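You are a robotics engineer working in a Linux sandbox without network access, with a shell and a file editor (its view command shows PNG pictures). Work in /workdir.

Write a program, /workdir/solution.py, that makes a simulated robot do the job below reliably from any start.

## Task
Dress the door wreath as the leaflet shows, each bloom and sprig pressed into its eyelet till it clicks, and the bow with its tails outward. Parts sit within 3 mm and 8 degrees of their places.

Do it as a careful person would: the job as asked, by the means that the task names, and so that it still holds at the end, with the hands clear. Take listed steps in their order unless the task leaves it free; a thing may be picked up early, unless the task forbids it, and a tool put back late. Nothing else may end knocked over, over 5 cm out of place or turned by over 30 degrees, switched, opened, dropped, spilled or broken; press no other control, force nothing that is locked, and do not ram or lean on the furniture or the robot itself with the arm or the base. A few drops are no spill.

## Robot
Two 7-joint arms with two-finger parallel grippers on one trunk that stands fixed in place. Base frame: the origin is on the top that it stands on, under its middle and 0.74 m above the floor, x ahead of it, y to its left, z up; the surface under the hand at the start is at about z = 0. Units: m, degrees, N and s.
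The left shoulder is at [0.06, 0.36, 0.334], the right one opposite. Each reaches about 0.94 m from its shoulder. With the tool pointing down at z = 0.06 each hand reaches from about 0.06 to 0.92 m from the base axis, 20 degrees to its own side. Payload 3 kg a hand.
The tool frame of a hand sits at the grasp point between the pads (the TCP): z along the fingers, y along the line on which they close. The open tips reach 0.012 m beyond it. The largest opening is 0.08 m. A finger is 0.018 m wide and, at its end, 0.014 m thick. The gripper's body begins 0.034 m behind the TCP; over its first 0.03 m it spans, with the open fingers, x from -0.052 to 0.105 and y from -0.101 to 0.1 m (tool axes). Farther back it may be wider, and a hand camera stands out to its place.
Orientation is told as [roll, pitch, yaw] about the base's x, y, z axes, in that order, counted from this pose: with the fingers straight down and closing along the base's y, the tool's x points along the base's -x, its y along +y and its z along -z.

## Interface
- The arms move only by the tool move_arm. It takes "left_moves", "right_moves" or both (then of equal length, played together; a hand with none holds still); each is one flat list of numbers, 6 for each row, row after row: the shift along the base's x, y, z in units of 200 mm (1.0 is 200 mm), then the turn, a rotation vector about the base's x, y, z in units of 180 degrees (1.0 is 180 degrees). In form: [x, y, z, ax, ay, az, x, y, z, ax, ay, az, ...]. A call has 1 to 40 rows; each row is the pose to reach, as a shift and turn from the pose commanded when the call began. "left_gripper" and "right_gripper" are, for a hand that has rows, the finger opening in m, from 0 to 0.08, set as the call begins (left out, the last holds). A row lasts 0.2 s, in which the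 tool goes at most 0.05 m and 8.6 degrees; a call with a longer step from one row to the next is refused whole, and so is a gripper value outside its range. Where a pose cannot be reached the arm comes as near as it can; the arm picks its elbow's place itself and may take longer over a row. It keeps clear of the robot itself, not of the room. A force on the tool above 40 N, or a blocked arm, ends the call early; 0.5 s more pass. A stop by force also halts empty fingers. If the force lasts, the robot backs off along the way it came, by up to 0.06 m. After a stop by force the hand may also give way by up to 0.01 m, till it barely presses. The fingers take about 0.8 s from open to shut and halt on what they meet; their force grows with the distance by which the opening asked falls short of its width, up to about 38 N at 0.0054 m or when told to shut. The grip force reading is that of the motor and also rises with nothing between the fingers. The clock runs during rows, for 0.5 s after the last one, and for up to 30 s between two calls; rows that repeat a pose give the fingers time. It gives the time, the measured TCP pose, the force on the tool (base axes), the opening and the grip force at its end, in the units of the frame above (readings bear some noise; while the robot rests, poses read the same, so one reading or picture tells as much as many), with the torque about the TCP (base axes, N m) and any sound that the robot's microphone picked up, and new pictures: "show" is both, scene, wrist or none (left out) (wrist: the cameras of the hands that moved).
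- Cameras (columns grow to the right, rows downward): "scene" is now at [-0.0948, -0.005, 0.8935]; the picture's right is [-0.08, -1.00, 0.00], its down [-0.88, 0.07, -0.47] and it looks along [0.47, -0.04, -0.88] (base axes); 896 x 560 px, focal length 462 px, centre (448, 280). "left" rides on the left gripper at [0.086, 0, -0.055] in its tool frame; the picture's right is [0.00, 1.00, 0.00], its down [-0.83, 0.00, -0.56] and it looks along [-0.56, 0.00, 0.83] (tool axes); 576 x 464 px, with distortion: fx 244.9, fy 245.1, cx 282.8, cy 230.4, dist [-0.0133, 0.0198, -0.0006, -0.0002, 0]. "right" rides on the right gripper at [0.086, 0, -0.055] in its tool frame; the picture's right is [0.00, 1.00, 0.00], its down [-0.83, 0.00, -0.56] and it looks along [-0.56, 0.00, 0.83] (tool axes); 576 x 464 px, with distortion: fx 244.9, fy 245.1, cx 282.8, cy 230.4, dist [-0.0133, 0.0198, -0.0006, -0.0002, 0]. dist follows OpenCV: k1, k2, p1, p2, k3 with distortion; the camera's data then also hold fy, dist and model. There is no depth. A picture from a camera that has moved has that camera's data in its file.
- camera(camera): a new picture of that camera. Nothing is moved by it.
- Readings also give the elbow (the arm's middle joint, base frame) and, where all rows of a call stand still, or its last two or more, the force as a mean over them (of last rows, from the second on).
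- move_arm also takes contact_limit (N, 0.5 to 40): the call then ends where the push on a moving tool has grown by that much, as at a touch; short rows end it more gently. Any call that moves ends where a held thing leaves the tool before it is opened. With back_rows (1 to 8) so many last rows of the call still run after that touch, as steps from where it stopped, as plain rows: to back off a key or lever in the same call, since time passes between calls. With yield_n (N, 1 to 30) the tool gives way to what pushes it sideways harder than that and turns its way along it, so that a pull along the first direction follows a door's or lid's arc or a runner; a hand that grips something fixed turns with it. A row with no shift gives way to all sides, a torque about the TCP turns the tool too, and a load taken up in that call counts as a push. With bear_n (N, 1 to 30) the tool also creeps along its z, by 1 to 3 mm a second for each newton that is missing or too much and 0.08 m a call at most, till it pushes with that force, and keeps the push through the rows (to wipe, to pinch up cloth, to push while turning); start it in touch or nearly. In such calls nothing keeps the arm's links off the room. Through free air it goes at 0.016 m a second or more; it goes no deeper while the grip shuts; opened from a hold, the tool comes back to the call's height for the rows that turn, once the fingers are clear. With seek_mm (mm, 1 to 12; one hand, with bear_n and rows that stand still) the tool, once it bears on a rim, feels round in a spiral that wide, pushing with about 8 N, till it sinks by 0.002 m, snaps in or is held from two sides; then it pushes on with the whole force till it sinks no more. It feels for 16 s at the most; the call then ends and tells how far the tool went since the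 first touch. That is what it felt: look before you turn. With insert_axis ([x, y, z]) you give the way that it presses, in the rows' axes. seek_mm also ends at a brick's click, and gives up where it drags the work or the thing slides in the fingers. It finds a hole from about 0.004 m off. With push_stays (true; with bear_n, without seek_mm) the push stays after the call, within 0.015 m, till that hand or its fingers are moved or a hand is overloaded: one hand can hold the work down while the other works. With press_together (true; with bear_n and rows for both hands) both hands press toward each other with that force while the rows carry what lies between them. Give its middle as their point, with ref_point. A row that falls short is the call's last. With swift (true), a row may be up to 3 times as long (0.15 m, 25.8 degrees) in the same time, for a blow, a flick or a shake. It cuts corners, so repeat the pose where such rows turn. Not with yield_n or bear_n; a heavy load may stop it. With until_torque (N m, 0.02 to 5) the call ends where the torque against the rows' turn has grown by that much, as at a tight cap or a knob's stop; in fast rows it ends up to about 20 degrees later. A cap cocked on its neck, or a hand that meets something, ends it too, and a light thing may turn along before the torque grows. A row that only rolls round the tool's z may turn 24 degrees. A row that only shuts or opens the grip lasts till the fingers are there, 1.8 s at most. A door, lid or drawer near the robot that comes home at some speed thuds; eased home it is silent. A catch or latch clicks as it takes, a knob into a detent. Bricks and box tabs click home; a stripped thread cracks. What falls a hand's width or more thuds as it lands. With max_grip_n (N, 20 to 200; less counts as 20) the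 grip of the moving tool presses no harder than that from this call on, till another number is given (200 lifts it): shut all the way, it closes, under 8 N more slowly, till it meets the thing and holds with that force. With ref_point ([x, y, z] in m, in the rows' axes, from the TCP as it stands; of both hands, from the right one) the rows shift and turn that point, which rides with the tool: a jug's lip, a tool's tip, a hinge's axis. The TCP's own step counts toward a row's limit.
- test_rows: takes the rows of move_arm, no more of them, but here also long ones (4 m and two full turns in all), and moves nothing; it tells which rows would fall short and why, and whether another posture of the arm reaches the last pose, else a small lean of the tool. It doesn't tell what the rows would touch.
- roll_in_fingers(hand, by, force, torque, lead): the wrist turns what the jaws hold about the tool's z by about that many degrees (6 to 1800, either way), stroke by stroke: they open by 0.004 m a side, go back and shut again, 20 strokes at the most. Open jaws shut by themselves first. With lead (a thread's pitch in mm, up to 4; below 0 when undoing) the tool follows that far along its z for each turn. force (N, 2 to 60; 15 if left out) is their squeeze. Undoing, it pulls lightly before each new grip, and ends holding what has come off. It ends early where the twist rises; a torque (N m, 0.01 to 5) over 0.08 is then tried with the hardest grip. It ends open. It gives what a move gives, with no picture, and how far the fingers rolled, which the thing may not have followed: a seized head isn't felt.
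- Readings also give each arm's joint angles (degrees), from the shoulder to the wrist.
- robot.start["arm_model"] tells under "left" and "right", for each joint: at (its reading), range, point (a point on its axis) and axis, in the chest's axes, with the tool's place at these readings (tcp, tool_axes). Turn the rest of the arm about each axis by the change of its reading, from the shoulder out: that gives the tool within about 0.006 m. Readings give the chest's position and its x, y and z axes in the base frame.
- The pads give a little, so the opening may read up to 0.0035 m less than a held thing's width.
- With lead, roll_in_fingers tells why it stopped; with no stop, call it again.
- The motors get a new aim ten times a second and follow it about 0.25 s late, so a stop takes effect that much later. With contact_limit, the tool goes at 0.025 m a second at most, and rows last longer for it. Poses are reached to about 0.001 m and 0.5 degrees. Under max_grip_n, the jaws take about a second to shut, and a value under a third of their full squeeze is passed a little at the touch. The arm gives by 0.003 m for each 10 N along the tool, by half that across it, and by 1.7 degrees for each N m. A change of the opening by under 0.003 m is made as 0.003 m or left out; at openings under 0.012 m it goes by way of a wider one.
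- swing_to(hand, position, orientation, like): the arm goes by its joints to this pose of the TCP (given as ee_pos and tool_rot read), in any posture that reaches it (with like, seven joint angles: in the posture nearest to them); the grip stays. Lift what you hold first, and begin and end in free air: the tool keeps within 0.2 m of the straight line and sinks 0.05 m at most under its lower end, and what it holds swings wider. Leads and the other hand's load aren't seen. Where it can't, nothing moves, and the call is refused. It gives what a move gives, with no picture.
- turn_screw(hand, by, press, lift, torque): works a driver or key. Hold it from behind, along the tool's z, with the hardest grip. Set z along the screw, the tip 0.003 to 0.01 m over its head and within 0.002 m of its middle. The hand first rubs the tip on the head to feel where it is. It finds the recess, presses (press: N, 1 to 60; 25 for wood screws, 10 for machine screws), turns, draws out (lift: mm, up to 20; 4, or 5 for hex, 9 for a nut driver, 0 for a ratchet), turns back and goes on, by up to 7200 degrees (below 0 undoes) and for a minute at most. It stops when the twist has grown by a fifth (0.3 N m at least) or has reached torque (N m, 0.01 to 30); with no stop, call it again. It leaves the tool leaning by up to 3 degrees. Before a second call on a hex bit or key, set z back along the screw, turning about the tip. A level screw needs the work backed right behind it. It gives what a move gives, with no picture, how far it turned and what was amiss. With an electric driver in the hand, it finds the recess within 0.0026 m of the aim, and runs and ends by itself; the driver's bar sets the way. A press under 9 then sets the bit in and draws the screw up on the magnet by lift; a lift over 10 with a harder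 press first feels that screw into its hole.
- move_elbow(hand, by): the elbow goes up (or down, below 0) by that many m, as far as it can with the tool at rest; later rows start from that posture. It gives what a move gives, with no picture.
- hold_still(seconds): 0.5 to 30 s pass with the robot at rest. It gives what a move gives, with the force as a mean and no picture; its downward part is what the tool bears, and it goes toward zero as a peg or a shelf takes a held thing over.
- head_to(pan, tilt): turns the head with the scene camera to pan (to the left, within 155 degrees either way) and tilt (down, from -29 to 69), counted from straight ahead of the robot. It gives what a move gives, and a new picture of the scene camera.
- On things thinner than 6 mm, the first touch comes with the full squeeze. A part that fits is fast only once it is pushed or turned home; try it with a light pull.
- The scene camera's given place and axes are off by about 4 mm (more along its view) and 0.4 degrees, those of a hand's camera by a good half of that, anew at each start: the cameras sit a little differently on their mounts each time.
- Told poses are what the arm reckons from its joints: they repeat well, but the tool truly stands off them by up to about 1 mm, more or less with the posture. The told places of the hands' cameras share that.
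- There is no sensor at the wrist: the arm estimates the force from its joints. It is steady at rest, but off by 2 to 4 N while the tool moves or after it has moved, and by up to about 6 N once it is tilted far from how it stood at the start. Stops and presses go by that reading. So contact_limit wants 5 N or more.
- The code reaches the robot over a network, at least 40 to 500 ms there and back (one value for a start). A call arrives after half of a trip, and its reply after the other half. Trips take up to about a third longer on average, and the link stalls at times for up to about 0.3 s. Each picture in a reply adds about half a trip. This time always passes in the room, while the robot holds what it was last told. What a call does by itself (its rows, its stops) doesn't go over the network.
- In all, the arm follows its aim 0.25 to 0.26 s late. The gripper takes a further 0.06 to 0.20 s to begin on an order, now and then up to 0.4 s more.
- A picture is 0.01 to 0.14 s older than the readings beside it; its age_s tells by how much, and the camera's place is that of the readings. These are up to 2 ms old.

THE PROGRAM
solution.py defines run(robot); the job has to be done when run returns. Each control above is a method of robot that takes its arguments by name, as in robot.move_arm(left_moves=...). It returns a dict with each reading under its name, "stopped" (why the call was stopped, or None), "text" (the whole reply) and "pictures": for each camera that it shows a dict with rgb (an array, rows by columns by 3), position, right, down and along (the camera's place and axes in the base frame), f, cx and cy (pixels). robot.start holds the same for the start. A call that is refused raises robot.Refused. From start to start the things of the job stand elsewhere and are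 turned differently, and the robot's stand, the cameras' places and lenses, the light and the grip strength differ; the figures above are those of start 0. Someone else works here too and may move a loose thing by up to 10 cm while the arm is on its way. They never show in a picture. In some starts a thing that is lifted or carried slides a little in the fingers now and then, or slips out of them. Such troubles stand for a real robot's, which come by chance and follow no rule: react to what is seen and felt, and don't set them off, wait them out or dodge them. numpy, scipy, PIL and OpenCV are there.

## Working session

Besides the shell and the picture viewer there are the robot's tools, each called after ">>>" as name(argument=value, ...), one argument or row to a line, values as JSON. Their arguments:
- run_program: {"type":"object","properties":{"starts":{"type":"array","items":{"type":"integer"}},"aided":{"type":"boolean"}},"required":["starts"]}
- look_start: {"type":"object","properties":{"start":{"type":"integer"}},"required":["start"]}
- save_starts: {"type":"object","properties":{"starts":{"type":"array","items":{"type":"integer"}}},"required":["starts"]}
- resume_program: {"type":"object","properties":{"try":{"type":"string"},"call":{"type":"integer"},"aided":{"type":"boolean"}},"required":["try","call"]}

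Start 0 reads:
time: 0.0
left_ee_pos: [0.4567, 0.2806, 0.3347]
left_tool_rot: [0.0, -0.1, 0.0]
left_force: [0.0, 0.0, 0.0]
left_ft_torque: [0.0, 0.0, 0.0]
left_grip_width: 0.0799
left_finger_force: 0.0
left_joint angles: [7.1, -25.3, 4.0, 144.1, 1.9, 61.1, 9.8]
left_elbow: [-0.0009, 0.362, 0.6549]
right_ee_pos: [0.5908, -0.1925, 0.3251]
right_tool_rot: [0.0, -0.1, 0.0]
right_force: [0.0, 0.0, 0.0]
right_ft_torque: [0.0, 0.0, 0.0]
right_grip_width: 0.0799
right_finger_force: 0.1
right_joint angles: [12.7, 1.9, 4.9, 117.3, -0.2, 60.7, 17.6]
right_elbow: [0.149, -0.3331, 0.647]
chest position: [0.0, -0.0001, 0.3341]
chest axes: [[1.0, 0.0, 0.0], [0.0, 1.0, 0.0], [0.0, 0.0, 1.0]]
head pan, tilt: [-4.4, 61.7]
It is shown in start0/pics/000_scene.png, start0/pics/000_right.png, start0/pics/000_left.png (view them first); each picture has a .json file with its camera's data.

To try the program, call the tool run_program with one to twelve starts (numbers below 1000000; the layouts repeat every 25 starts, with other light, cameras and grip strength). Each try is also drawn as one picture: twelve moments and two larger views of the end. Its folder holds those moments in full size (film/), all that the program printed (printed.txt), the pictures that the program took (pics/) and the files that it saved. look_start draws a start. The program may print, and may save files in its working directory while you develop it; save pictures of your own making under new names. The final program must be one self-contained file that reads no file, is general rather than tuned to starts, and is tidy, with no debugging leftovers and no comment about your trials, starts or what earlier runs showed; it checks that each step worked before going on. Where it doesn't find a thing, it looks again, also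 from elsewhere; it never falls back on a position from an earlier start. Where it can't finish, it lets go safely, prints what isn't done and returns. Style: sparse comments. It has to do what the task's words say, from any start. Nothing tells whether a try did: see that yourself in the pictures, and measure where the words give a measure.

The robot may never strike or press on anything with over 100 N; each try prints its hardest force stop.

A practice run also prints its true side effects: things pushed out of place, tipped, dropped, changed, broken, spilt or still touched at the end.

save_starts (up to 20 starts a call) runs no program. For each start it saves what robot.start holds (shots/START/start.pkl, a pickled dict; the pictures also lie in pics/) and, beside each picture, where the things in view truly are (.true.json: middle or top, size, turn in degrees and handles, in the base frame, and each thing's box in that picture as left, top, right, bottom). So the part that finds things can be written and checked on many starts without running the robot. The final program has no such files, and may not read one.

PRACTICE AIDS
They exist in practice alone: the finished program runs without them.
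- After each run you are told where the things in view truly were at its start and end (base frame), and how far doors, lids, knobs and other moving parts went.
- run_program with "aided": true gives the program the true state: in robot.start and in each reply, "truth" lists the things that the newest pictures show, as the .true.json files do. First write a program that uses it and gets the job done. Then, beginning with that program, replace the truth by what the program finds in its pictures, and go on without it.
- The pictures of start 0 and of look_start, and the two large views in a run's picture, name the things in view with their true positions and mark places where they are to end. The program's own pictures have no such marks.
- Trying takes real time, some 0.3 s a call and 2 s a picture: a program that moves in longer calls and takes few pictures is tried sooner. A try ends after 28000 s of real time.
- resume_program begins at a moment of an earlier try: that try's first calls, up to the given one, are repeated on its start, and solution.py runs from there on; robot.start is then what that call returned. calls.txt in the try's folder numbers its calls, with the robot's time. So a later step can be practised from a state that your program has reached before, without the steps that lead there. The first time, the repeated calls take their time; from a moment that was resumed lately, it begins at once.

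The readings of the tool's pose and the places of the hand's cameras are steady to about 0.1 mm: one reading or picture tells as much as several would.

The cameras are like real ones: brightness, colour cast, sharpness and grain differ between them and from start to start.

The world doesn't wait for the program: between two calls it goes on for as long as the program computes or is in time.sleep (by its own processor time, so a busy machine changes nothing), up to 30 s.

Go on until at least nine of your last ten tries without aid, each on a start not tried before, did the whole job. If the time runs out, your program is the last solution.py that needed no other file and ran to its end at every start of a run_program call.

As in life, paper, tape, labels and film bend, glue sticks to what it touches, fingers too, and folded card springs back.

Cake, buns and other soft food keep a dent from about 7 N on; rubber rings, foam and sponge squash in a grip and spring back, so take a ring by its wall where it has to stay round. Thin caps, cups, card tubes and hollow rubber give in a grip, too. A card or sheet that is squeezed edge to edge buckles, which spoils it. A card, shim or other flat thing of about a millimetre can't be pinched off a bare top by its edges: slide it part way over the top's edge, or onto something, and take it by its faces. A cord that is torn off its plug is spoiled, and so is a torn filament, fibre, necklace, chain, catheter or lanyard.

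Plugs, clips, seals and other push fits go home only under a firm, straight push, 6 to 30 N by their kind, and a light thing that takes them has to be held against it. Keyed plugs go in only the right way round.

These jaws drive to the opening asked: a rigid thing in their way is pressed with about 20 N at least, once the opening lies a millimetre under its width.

```bash
cd /workdir; ls -laR . | head -50; cat start0/pics/*.json; nproc; free -g; python3 -c "import cv2, scipy, numpy, PIL; print(cv2.__version__, scipy.__version__, numpy.__version__, PIL.__version__)"
```

```text
.:
total 16
drwxr-xr-x  4 agent agent 4096 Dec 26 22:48 .
drwxr-xr-x 22 root  root  4096 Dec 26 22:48 ..
drwxr-xr-x  2 agent agent 4096 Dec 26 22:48 pics
drwxr-xr-x  3 agent agent 4096 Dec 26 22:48 start0

./pics:
total 8
drwxr-xr-x 2 agent agent 4096 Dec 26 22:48 .
drwxr-xr-x 4 agent agent 4096 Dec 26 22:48 ..

./start0:
total 12
drwxr-xr-x 3 agent agent 4096 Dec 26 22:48 .
drwxr-xr-x 4 agent agent 4096 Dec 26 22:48 ..
drwxr-xr-x 2 agent agent 4096 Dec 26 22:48 pics

./start0/pics:
total 1328
drwxr-xr-x 2 agent agent   4096 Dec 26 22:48 .
drwxr-xr-x 3 agent agent   4096 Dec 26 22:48 ..
-rw-r--r-- 1 agent agent    276 Jan  1  1970 000_left.json
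-rw-r--r-- 1 agent agent 327350 Jan  1  1970 000_left.png
-rw-r--r-- 1 agent agent    276 Jan  1  1970 000_right.json
-rw-r--r-- 1 agent agent 294004 Jan  1  1970 000_right.png
-rw-r--r-- 1 agent agent    199 Jan  1  1970 000_scene.json
-rw-r--r-- 1 agent agent 715604 Jan  1  1970 000_scene.png
{"position": [0.3723, 0.2802, 0.3892], "right": [0.0006, 1.0, 0.0003], "down": [0.8257, -0.0006, 0.5641], "along": [0.5641, -0.0001, -0.8257], "f": 244.9, "cx": 282.8, "cy": 230.4, "fy": 245.1, "dist": [-0.0133, 0.0198, -0.0006, -0.0002, 0], "model": "radial", "age_s": 0.015}{"position": [0.5062, -0.1945, 0.3799], "right": [0.0004, 1.0, 0.0003], "down": [0.8256, -0.0005, 0.5643], "along": [0.5643, 0.0001, -0.8256], "f": 244.9, "cx": 282.8, "cy": 230.4, "fy": 245.1, "dist": [-0.0133, 0.0198, -0.0006, -0.0002, 0], "model": "radial", "age_s": 0.018}{"position": [-0.0948, -0.005, 0.8935], "right": [-0.0765, -0.9971, 0.0], "down": [-0.8776, 0.0673, -0.4747], "along": [0.4733, -0.0363, -0.8802], "f": 462.1, "cx": 448.0, "cy": 280.0, "age_s": 0.03}2
               total        used        free      shared  buff/cache   available
Mem:               3           0           3           0           0           3
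Swap:              0           0           0
4.12.0 1.16.1 2.3.5 12.3.0
```

View /workdir/start0/pics/000_scene.png

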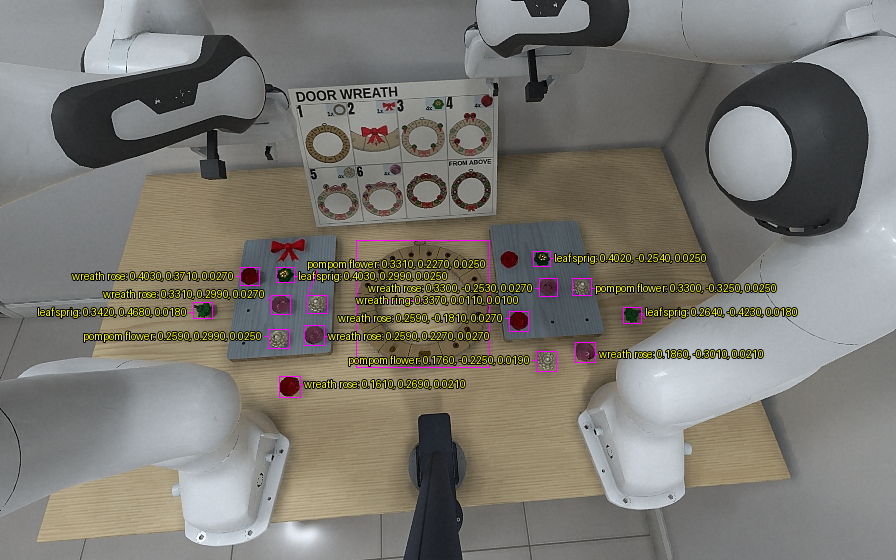

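View /workdir/start0/pics/000_right.png

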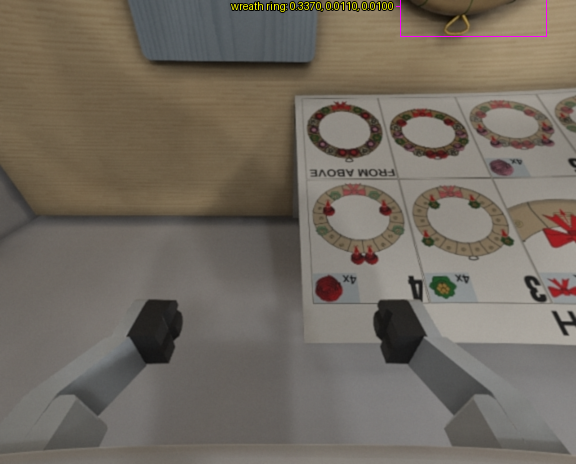

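View /workdir/start0/pics/000_left.png

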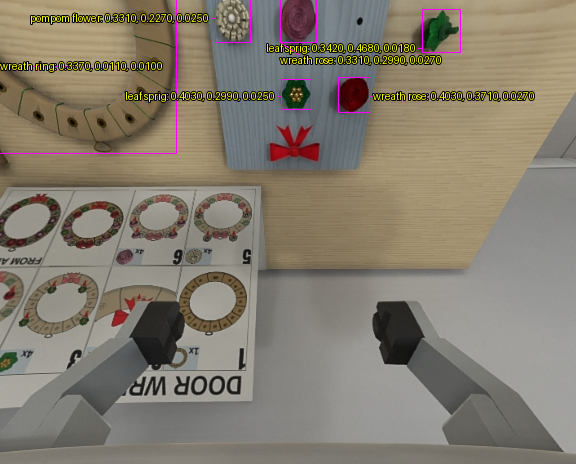

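>>> save_starts(
  starts=[0,1,2,3,4,5,6,7,8,9,10,11,12,13,14,15,16,17,18,19],
)

```text
shots/0: start.pkl, pics/000_scene.true.json, pics/000_right.true.json, pics/000_left.true.json
shots/1: start.pkl, pics/000_scene.true.json, pics/000_right.true.json, pics/000_left.true.json
shots/2: start.pkl, pics/000_scene.true.json, pics/000_right.true.json, pics/000_left.true.json
shots/3: start.pkl, pics/000_scene.true.json, pics/000_right.true.json, pics/000_left.true.json
shots/4: start.pkl, pics/000_scene.true.json, pics/000_right.true.json, pics/000_left.true.json
shots/5: start.pkl, pics/000_scene.true.json, pics/000_right.true.json, pics/000_left.true.json
shots/6: start.pkl, pics/000_scene.true.json, pics/000_right.true.json, pics/000_left.true.json
shots/7: start.pkl, pics/000_scene.true.json, pics/000_right.true.json, pics/000_left.true.json
shots/8: start.pkl, pics/000_scene.true.json, pics/000_right.true.json, pics/000_left.true.json
shots/9: start.pkl, pics/000_scene.true.json, pics/000_right.true.json, pics/000_left.true.json
shots/10: start.pkl, pics/000_scene.true.json, pics/000_right.true.json, pics/000_left.true.json
shots/11: start.pkl, pics/000_scene.true.json, pics/000_right.true.json, pics/000_left.true.json
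shots/12: start.pkl, pics/000_scene.true.json, pics/000_right.true.json, pics/000_left.true.json
shots/13: start.pkl, pics/000_scene.true.json, pics/000_right.true.json, pics/000_left.true.json
shots/14: start.pkl, pics/000_scene.true.json, pics/000_right.true.json, pics/000_left.true.json
shots/15: start.pkl, pics/000_scene.true.json, pics/000_right.true.json, pics/000_left.true.json
shots/16: start.pkl, pics/000_scene.true.json, pics/000_right.true.json, pics/000_left.true.json
shots/17: start.pkl, pics/000_scene.true.json, pics/000_right.true.json, pics/000_left.true.json
shots/18: start.pkl, pics/000_scene.true.json, pics/000_right.true.json, pics/000_left.true.json
shots/19: start.pkl, pics/000_scene.true.json, pics/000_right.true.json, pics/000_left.true.json
```

>>> look_start(
  start=1,
)

```text
time: 0.0
left_ee_pos: [0.6564, -0.0695, 0.2494]
left_tool_rot: [0.0, 0.0, 0.0]
left_force: [0.0, 0.0, 0.0]
left_ft_torque: [0.0, 0.0, 0.0]
left_grip_width: 0.08
left_finger_force: 0.1
left_joint angles: [37.6, 38.5, -2.5, 74.4, 1.7, 67.1, 34.9]
left_elbow: [0.269, 0.2041, 0.53]
right_ee_pos: [0.3542, -0.4626, 0.2885]
right_tool_rot: [0.0, 0.0, 0.0]
right_force: [0.0, 0.0, 0.0]
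right_ft_torque: [0.0, 0.0, 0.0]
right_grip_width: 0.08
right_finger_force: 0.1
right_joint angles: [4.5, -44.7, -23.9, 162.2, -19.0, 61.2, -3.6]
right_elbow: [-0.105, -0.4069, 0.6119]
chest position: [-0.0001, -0.0001, 0.334]
chest axes: [[1.0, 0.0, 0.0], [0.0, 1.0, 0.0], [0.0, 0.0, 1.0]]
head pan, tilt: [-11.4, 65.4]
pictures: runs/002_start1/pics/000_scene.png, runs/002_start1/pics/000_right.png, runs/002_start1/pics/000_left.png
```

```bash
cd /workdir; ls -R shots/0; cat shots/0/pics/000_scene.true.json; python3 -c "
import pickle
d=pickle.load(open('shots/0/start.pkl','rb'))
for k,v in d.items():
    if k=='pictures':
        for c,p in v.items(): print(c,{a:(b.shape if a=='rgb' else b) for a,b in p.items()})
    else: print(k,':',v)
"
```

```text
shots/0:
pics
start.pkl

shots/0/pics:
000_left.json
000_left.png
000_left.true.json
000_right.json
000_right.png
000_right.true.json
000_scene.json
000_scene.png
000_scene.true.json
{"time_s": 0.0, "things": [{"name": "wreath ring", "centre": [0.337, 0.011, 0.01], "size": [0.278, 0.297, 0.02], "yaw": -91.0, "tilt": 0, "foot_top_z": [0.0, 0.02], "box": [356, 240, 489, 367]}, {"name": "leaf sprig", "centre": [0.342, 0.468, 0.018], "size": [0.036, 0.036, 0.037], "yaw": -111.0, "tilt": 150, "foot_top_z": [-0.009, 0.045], "box": [193, 302, 212, 318]}, {"name": "wreath rose", "centre": [0.259, -0.181, 0.027], "size": [0.037, 0.037, 0.041], "yaw": -90.0, "tilt": 0, "foot_top_z": [0.006, 0.047], "box": [509, 311, 528, 331]}, {"name": "pompom flower", "centre": [0.33, -0.325, 0.025], "size": [0.038, 0.038, 0.037], "yaw": -90.0, "tilt": 0, "foot_top_z": [0.006, 0.043], "box": [572, 278, 591, 295]}, {"name": "wreath rose", "centre": [0.259, 0.227, 0.027], "size": [0.037, 0.037, 0.041], "yaw": -90.0, "tilt": 0, "foot_top_z": [0.006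, 0.047], "box": [304, 325, 324, 345]}, {"name": "leaf sprig", "centre": [0.403, 0.299, 0.025], "size": [0.036, 0.036, 0.037], "yaw": -90.0, "tilt": 0, "foot_top_z": [0.006, 0.043], "box": [276, 267, 294, 282]}, {"name": "wreath rose", "centre": [0.33, -0.253, 0.027], "size": [0.037, 0.037, 0.041], "yaw": -90.0, "tilt": 0, "foot_top_z": [0.006, 0.047], "box": [539, 278, 557, 296]}, {"name": "pompom flower", "centre": [0.259, 0.299, 0.025], "size": [0.038, 0.038, 0.037], "yaw": -90.0, "tilt": 0, "foot_top_z": [0.006, 0.043], "box": [268, 329, 289, 348]}, {"name": "wreath rose", "centre": [0.403, 0.371, 0.027], "size": [0.037, 0.037, 0.041], "yaw": -90.0, "tilt": 0, "foot_top_z": [0.006, 0.047], "box": [240, 267, 259, 285]}, {"name": "leaf sprig", "centre": [0.264, -0.423, 0.018], "size": [0.036, 0.036, 0.037], "yaw": -143.0, "tilt": 150, "foot_top_z": [-0.011, 0.047], "box": [623, 307, 641, 323]}, {"name": "wreath rose", "centre": [0.161, 0.269, 0.021], "size": [0.037, 0.037, 0.041], "yaw": 74.0, "tilt": 0, "foot_top_z": [0.0, 0.041], "box": [279, 376, 300, 397]}, {"name": "pompom flower", "centre": [0.331, 0.227, 0.025], "size": [0.038, 0.038, 0.037], "yaw": -90.0, "tilt": 0, "foot_top_z": [0.006, 0.043], "box": [307, 295, 327, 313]}, {"name": "wreath rose", "centre": [0.186, -0.301, 0.021], "size": [0.037, 0.037, 0.041], "yaw": 152.0, "tilt": 0, "foot_top_z": [0.0, 0.041], "box": [575, 342, 595, 362]}, {"name": "leaf sprig", "centre": [0.402, -0.254, 0.025], "size": [0.036, 0.036, 0.037], "yaw": -90.0, "tilt": 0, "foot_top_z": [0.006, 0.043], "box": [533, 251, 550, 266]}, {"name": "wreath rose", "centre": [0.331, 0.299, 0.027], "size": [0.037, 0.037, 0.041], "yaw": -90.0, "tilt": 0, "foot_top_z": [0.006, 0.047], "box": [271, 295, 290, 314]}, {"name": "pompom flower", "centre":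 [0.176, -0.225, 0.019], "size": [0.038, 0.038, 0.037], "yaw": 13.0, "tilt": 0, "foot_top_z": [0.0, 0.037], "box": [536, 351, 556, 371]}]}stopped : None
text : time: 0.0
left_ee_pos: [0.4567, 0.2806, 0.3347]
left_tool_rot: [0.0, -0.1, 0.0]
left_force: [0.0, 0.0, 0.0]
left_ft_torque: [0.0, 0.0, 0.0]
left_grip_width: 0.0799
left_finger_force: 0.0
left_joint angles: [7.1, -25.3, 4.0, 144.1, 1.9, 61.1, 9.8]
left_elbow: [-0.0009, 0.362, 0.6549]
right_ee_pos: [0.5908, -0.1925, 0.3251]
right_tool_rot: [0.0, -0.1, 0.0]
right_force: [0.0, 0.0, 0.0]
right_ft_torque: [0.0, 0.0, 0.0]
right_grip_width: 0.0799
right_finger_force: 0.1
right_joint angles: [12.7, 1.9, 4.9, 117.3, -0.2, 60.7, 17.6]
right_elbow: [0.149, -0.3331, 0.647]
chest position: [0.0, -0.0001, 0.3341]
chest axes: [[1.0, 0.0, 0.0], [0.0, 1.0, 0.0], [0.0, 0.0, 1.0]]
head pan, tilt: [-4.4, 61.7]
time : 0.0
left_ee_pos : [0.4567, 0.2806, 0.3347]
left_tool_rot : [0.0, -0.1, 0.0]
left_force : [0.0, 0.0, 0.0]
left_ft_torque : [0.0, 0.0, 0.0]
left_grip_width : 0.0799
left_finger_force : 0.0
left_joint angles : [7.1, -25.3, 4.0, 144.1, 1.9, 61.1, 9.8]
left_elbow : [-0.0009, 0.362, 0.6549]
right_ee_pos : [0.5908, -0.1925, 0.3251]
right_tool_rot : [0.0, -0.1, 0.0]
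right_force : [0.0, 0.0, 0.0]
right_ft_torque : [0.0, 0.0, 0.0]
right_grip_width : 0.0799
right_finger_force : 0.1
right_joint angles : [12.7, 1.9, 4.9, 117.3, -0.2, 60.7, 17.6]
right_elbow : [0.149, -0.3331, 0.647]
chest position : [0.0, -0.0001, 0.3341]
chest axes : [[1.0, 0.0, 0.0], [0.0, 1.0, 0.0], [0.0, 0.0, 1.0]]
head pan, tilt : [-4.4, 61.7]
scene {'position': array([-0.0948, -0.005 ,  0.8935]), 'right': array([-0.0765, -0.9971,  0.    ]), 'down': array([-0.8776,  0.0673, -0.4747]), 'along': array([ 0.4733, -0.0363, -0.8802]), 'f': 462.1, 'cx': 448.0, 'cy': 280.0, 'age_s': 0.03, 'rgb': (560, 896, 3)}
right {'position': array([ 0.5062, -0.1945,  0.3799]), 'right': array([4.e-04, 1.e+00, 3.e-04]), 'down': array([ 8.256e-01, -5.000e-04,  5.643e-01]), 'along': array([ 5.643e-01,  1.000e-04, -8.256e-01]), 'f': 244.9, 'cx': 282.8, 'cy': 230.4, 'fy': 245.1, 'dist': array([-0.0133,  0.0198, -0.0006, -0.0002,  0.    ]), 'model': 'radial', 'age_s': 0.018, 'rgb': (464, 576, 3)}
left {'position': array([0.3723, 0.2802, 0.3892]), 'right': array([6.e-04, 1.e+00, 3.e-04]), 'down': array([ 8.257e-01, -6.000e-04,  5.641e-01]), 'along': array([ 5.641e-01, -1.000e-04, -8.257e-01]), 'f': 244.9, 'cx': 282.8, 'cy': 230.4, 'fy': 245.1, 'dist': array([-0.0133,  0.0198, -0.0006, -0.0002,  0.    ]), 'model': 'radial', 'age_s': 0.015, 'rgb': (464, 576, 3)}
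arm_model : {'left': {'at': [7.06, -25.26, 4.0, 144.09, 1.93, 61.05, 9.75], 'range': [[-164.0, 164.0], [-99.0, 99.0], [-164.0, 164.0], [6.0, 174.0], [-164.0, 164.0], [-33.0, 179.0], [-209.0, 119.0]], 'point': [[0.06, 0.36, 0.0], [0.06, 0.36, 0.0], [-0.0738, 0.3766, 0.2858], [-0.0006, 0.3617, 0.3209], [0.3695, 0.2954, 0.2077], [0.3695, 0.2954, 0.2077], [0.4564, 0.2805, 0.1008]], 'axis': [[0.0, 0.0, -1.0], [0.1229, 0.9924, 0.0], [0.4234, -0.0524, -0.9044], [0.1852, 0.9823, 0.0297], [-0.8631, 0.1481, 0.4829], [0.1692, 0.9856, 0.0002], [-0.0013, 0.0, 1.0]], 'slides': [False, False, False, False, False, False, False], 'tcp': [0.4565, 0.2805, 0.0008], 'tool_axes': [[-1.0, -0.0002, -0.0013], [-0.0002, 1.0, 0.0], [0.0013, 0.0, -1.0]]}, 'right': {'at': [12.69, 1.88, 4.87, 117.29, -0.21, 60.75, 17.65], 'range': [[-164.0, 164.0], [-99.0, 99.0], [-164.0, 164.0], [6.0, 174.0], [-164.0, 164.0], [-33.0, 179.0], [-209.0, 119.0]], 'point': [[0.06, -0.36, 0.0], [0.06, -0.36, 0.0], [0.0701, -0.3577, 0.3159], [0.1487, -0.3328, 0.3132], [0.5066, -0.2192, 0.1981], [0.5066, -0.2192, 0.1981], [0.5906, -0.1925, 0.0912]], 'axis': [[0.0, 0.0, 1.0], [-0.2197, 0.9756, 0.0], [0.032, 0.0072, 0.9995], [-0.3018, 0.9534, 0.0028], [0.8321, 0.2648, -0.4873], [-0.3034, 0.9529, -0.0004], [0.0016, 0.0001, -1.0]], 'slides': [False, False, False, False, False, False, False], 'tcp': [0.5908, -0.1925, -0.0088], 'tool_axes': [[-1.0, -0.0003, -0.0016], [-0.0003, 1.0, 0.0001], [0.0016, 0.0001, -1.0]]}}
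```

View /workdir/runs/002_start1/pics/000_scene.png

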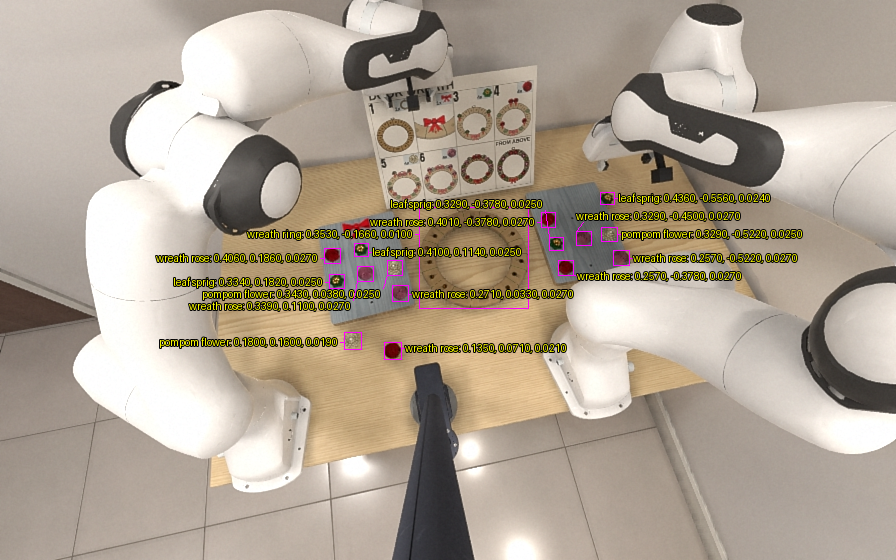

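```bash
cd /workdir; mkdir -p v; cat > util.py <<'E'
import pickle, json, numpy as np, cv2
def st(n): return pickle.load(open(f'/workdir/shots/{n}/start.pkl','rb'))
def tru(n,c='scene'): return json.load(open(f'/workdir/shots/{n}/pics/000_{c}.true.json'))['things']
def sv(name,rgb,s=1):
    if s!=1: rgb=cv2.resize(rgb,None,fx=s,fy=s,interpolation=cv2.INTER_CUBIC)
    cv2.imwrite('/workdir/v/'+name+'.png',rgb[...,::-1] if rgb.ndim==3 else rgb)
E
python3 -c "
from util import *
d=st(0)
sv('a',d['pictures']['scene']['rgb'][70:410,180:660],3)
for n in range(20):
    T={}
    for c in ['scene','left','right']:
        for t in tru(n,c): T[(t['name'],tuple(t['centre']))]=t
    print(n,len(T),[ (t['name'],t['centre'],t['yaw']) for t in T.values() if t['name'] not in('leaf sprig','wreath rose','pompom flower')])
    print('    loose',[ (t['name'][:8],t['centre'],t['yaw'],t['tilt']) for t in T.values() if t['name'] in('leaf sprig','wreath rose','pompom flower') and abs(t['foot_top_z'][0]-0.006)>0.0015])
"
```

```text
0 16 [('wreath ring', [0.337, 0.011, 0.01], -91.0)]
    loose [('leaf spr', [0.342, 0.468, 0.018], -111.0, 150), ('leaf spr', [0.264, -0.423, 0.018], -143.0, 150), ('wreath r', [0.161, 0.269, 0.021], 74.0, 0), ('wreath r', [0.186, -0.301, 0.021], 152.0, 0), ('pompom f', [0.176, -0.225, 0.019], 13.0, 0)]
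1 16 [('wreath ring', [0.353, -0.166, 0.01], -90.0)]
    loose [('pompom f', [0.18, 0.16, 0.019], 38.0, 0), ('wreath r', [0.135, 0.071, 0.021], -49.0, 0), ('leaf spr', [0.436, -0.556, 0.024], 17.0, 4)]
2 16 [('wreath ring', [0.295, -0.179, 0.01], -90.0)]
    loose [('pompom f', [0.15, 0.073, 0.019], -135.0, 0), ('wreath r', [0.184, 0.151, 0.021], -82.0, 0)]
3 16 [('wreath ring', [0.34, -0.082, 0.01], -95.0)]
    loose [('pompom f', [0.105, 0.223, 0.019], 51.0, 0)]
4 16 [('wreath ring', [0.31, 0.03, 0.01], 88.0)]
    loose [('pompom f', [0.199, 0.304, 0.014], 100.0, 49), ('wreath r', [0.184, -0.278, 0.021], 26.0, 0), ('pompom f', [0.193, -0.202, 0.019], -123.0, 0)]
5 16 [('wreath ring', [0.309, -0.23, 0.01], -92.0), ('wreath bow', [0.416, 0.06, 0.021], -88.0), ('door wreath leaflet', [0.586, -0.174, 0.133], -91.0)]
    loose [('leaf spr', [0.416, -0.055, 0.013], 158.0, 54), ('pompom f', [0.061, 0.07, 0.019], -105.0, 0), ('leaf spr', [0.344, -0.637, 0.013], 174.0, 54)]
6 16 [('wreath ring', [0.356, -0.176, 0.01], -97.0), ('wreath bow', [0.519, 0.162, 0.02], -116.0)]
    loose [('pompom f', [0.089, 0.059, 0.019], -118.0, 0), ('wreath r', [0.208, 0.169, 0.021], -179.0, 0)]
7 16 [('wreath ring', [0.362, -0.18, 0.01], -86.0), ('wreath bow', [0.473, 0.112, 0.021], -88.0)]
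    loose [('pompom f', [0.148, 0.075, 0.019], 64.0, 0), ('wreath r', [0.147, 0.141, 0.021], 90.0, 0)]
8 16 [('wreath ring', [0.362, -0.172, 0.01], -90.0)]
    loose [('pompom f', [0.17, 0.059, 0.019], -14.0, 0), ('wreath r', [0.092, 0.098, 0.021], 86.0, 0)]
9 16 [('wreath ring', [0.35, 0.011, 0.01], -90.0)]
    loose [('leaf spr', [0.348, 0.412, 0.013], -14.0, 54), ('pompom f', [0.18, 0.331, 0.014], -109.0, 49), ('pompom f', [0.183, -0.23, 0.019], 140.0, 0)]
10 16 [('wreath ring', [0.313, -0.17, 0.01], -93.0)]
    loose [('pompom f', [0.177, 0.054, 0.019], 63.0, 0), ('wreath r', [0.067, 0.149, 0.021], 136.0, 0), ('leaf spr', [0.431, -0.569, 0.013], 17.0, 54)]
11 16 [('wreath ring', [0.326, -0.225, 0.01], -90.0), ('wreath bow', [0.481, 0.108, 0.024], -57.0), ('bloom and sprig board', [0.324, -0.507, 0.009], -88.0)]
    loose [('leaf spr', [0.215, 0.22, 0.018], -169.0, 150), ('pompom f', [0.089, 0.046, 0.019], 176.0, 0), ('wreath r', [0.089, 0.12, 0.021], -150.0, 0)]
12 16 [('wreath ring', [0.354, 0.03, 0.01], -88.0)]
    loose [('pompom f', [0.184, -0.228, 0.019], -63.0, 0)]
13 16 [('wreath ring', [0.355, 0.122, 0.01], -88.0), ('wreath bow', [0.467, 0.4, 0.021], -91.0)]
    loose [('wreath r', [0.167, -0.124, 0.021], 100.0, 0), ('pompom f', [0.181, -0.223, 0.019], 124.0, 0)]
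14 16 [('wreath ring', [0.365, -0.085, 0.01], -92.0)]
    loose [('leaf spr', [0.336, 0.323, 0.013], -18.0, 53), ('wreath r', [0.11, 0.198, 0.021], -76.0, 0), ('pompom f', [0.176, -0.304, 0.019], 62.0, 0)]
15 16 [('wreath ring', [0.342, 0.112, 0.01], 90.0)]
    loose [('wreath r', [0.168, -0.191, 0.021], -106.0, 0), ('pompom f', [0.189, -0.106, 0.019], -178.0, 0)]
16 16 [('wreath ring', [0.366, -0.075, 0.01], -89.0)]
    loose [('leaf spr', [0.523, 0.278, 0.013], -60.0, 55), ('pompom f', [0.078, 0.163, 0.019], -62.0, 0), ('wreath r', [0.156, 0.228, 0.021], -113.0, 0)]
17 16 [('wreath ring', [0.359, 0.027, 0.01], -86.0)]
    loose [('leaf spr', [0.345, 0.474, 0.018], 71.0, 150), ('wreath r', [0.166, 0.292, 0.021], -74.0, 0), ('wreath r', [0.173, -0.221, 0.021], 103.0, 0)]
18 16 [('wreath ring', [0.33, 0.027, 0.01], -85.0)]
    loose [('wreath r', [0.175, 0.325, 0.021], -134.0, 0), ('wreath r', [0.167, -0.273, 0.021], -88.0, 0), ('leaf spr', [0.404, -0.37, 0.013], 165.0, 53), ('pompom f', [0.19, -0.199, 0.019], 27.0, 0)]
19 16 [('wreath ring', [0.362, 0.03, 0.01], -92.0)]
    loose [('leaf spr', [0.299, 0.469, 0.018], -167.0, 150), ('pompom f', [0.157, 0.252, 0.019], 9.0, 0), ('wreath r', [0.084, 0.189, 0.021], -128.0, 180), ('pompom f', [0.172, -0.277, 0.019], 172.0, 0)]
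```

View /workdir/v/a.png

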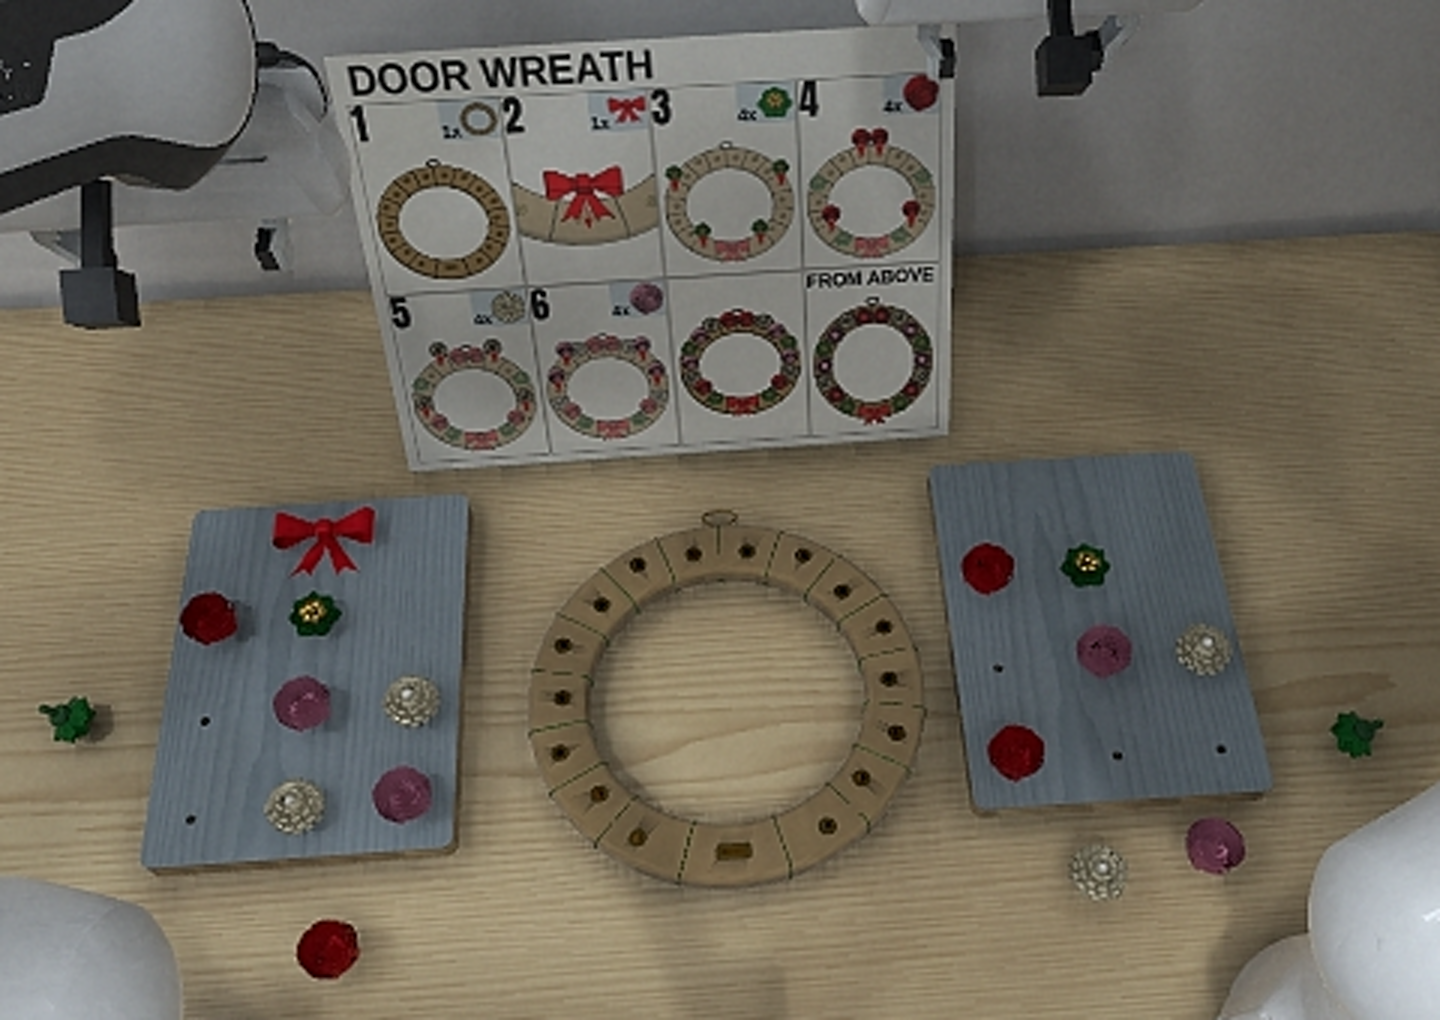

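>>> save_starts(
  starts=[20,21,22,23,24,25,26,27,28,29,30,31,32,33,34,35,36,37,38,39],
)

```text
shots/20: start.pkl, pics/000_scene.true.json, pics/000_right.true.json, pics/000_left.true.json
shots/21: start.pkl, pics/000_scene.true.json, pics/000_right.true.json, pics/000_left.true.json
shots/22: start.pkl, pics/000_scene.true.json, pics/000_right.true.json, pics/000_left.true.json
shots/23: start.pkl, pics/000_scene.true.json, pics/000_right.true.json, pics/000_left.true.json
shots/24: start.pkl, pics/000_scene.true.json, pics/000_right.true.json, pics/000_left.true.json
shots/25: start.pkl, pics/000_scene.true.json, pics/000_right.true.json, pics/000_left.true.json
shots/26: start.pkl, pics/000_scene.true.json, pics/000_right.true.json, pics/000_left.true.json
shots/27: start.pkl, pics/000_scene.true.json, pics/000_right.true.json, pics/000_left.true.json
shots/28: start.pkl, pics/000_scene.true.json, pics/000_right.true.json, pics/000_left.true.json
shots/29: start.pkl, pics/000_scene.true.json, pics/000_right.true.json, pics/000_left.true.json
shots/30: start.pkl, pics/000_scene.true.json, pics/000_right.true.json, pics/000_left.true.json
shots/31: start.pkl, pics/000_scene.true.json, pics/000_right.true.json, pics/000_left.true.json
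shots/32: start.pkl, pics/000_scene.true.json, pics/000_right.true.json, pics/000_left.true.json
shots/33: start.pkl, pics/000_scene.true.json, pics/000_right.true.json, pics/000_left.true.json
shots/34: start.pkl, pics/000_scene.true.json, pics/000_right.true.json, pics/000_left.true.json
shots/35: start.pkl, pics/000_scene.true.json, pics/000_right.true.json, pics/000_left.true.json
shots/36: start.pkl, pics/000_scene.true.json, pics/000_right.true.json, pics/000_left.true.json
shots/37: start.pkl, pics/000_scene.true.json, pics/000_right.true.json, pics/000_left.true.json
shots/38: start.pkl, pics/000_scene.true.json, pics/000_right.true.json, pics/000_left.true.json
shots/39: start.pkl, pics/000_scene.true.json, pics/000_right.true.json, pics/000_left.true.json
```

```bash
cd /workdir; cat >> util.py <<'E'
def proj(p,P):
    P=np.atleast_2d(np.asarray(P,float))-np.asarray(p['position'])
    x=P@np.asarray(p['right']);y=P@np.asarray(p['down']);z=P@np.asarray(p['along'])
    x=x/z;y=y/z
    if 'dist' in p:
        k1,k2,p1,p2,k3=p['dist'];r=x*x+y*y;s=1+k1*r+k2*r*r+k3*r**3
        x,y=x*s+2*p1*x*y+p2*(r+2*x*x),y*s+p1*(r+2*y*y)+2*p2*x*y
    return np.stack([p['f']*x+p['cx'],p.get('fy',p['f'])*y+p['cy']],1)
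def top(p,x0,x1,y0,y1,z=0.0,res=0.001):
    X,Y=np.meshgrid(np.arange(x1,x0,-res),np.arange(y1,y0,-res),indexing='ij')
    uv=proj(p,np.stack([X.ravel(),Y.ravel(),np.full(X.size,z)],1)).astype(np.float32).reshape(X.shape+(2,))
    return cv2.remap(p['rgb'],uv[...,0],uv[...,1],cv2.INTER_CUBIC)
E
python3 -c "
from util import *
for k in range(3):
    ims=[]
    for n in range(k*9,k*9+9):
        if n>19: 
            try: st(n)
            except: n=0
        d=st(n); im=d['pictures']['scene']['rgb'].copy()[20:460,80:816]
        im=np.ascontiguousarray(im)
        cv2.putText(im,str(n),(5,25),0,0.9,(255,255,0),2); ims.append(im)
    sv(f'm{k}',np.vstack([np.hstack(ims[i*3:i*3+3]) for i in range(3)]))
"
```

```text
(no output)
```

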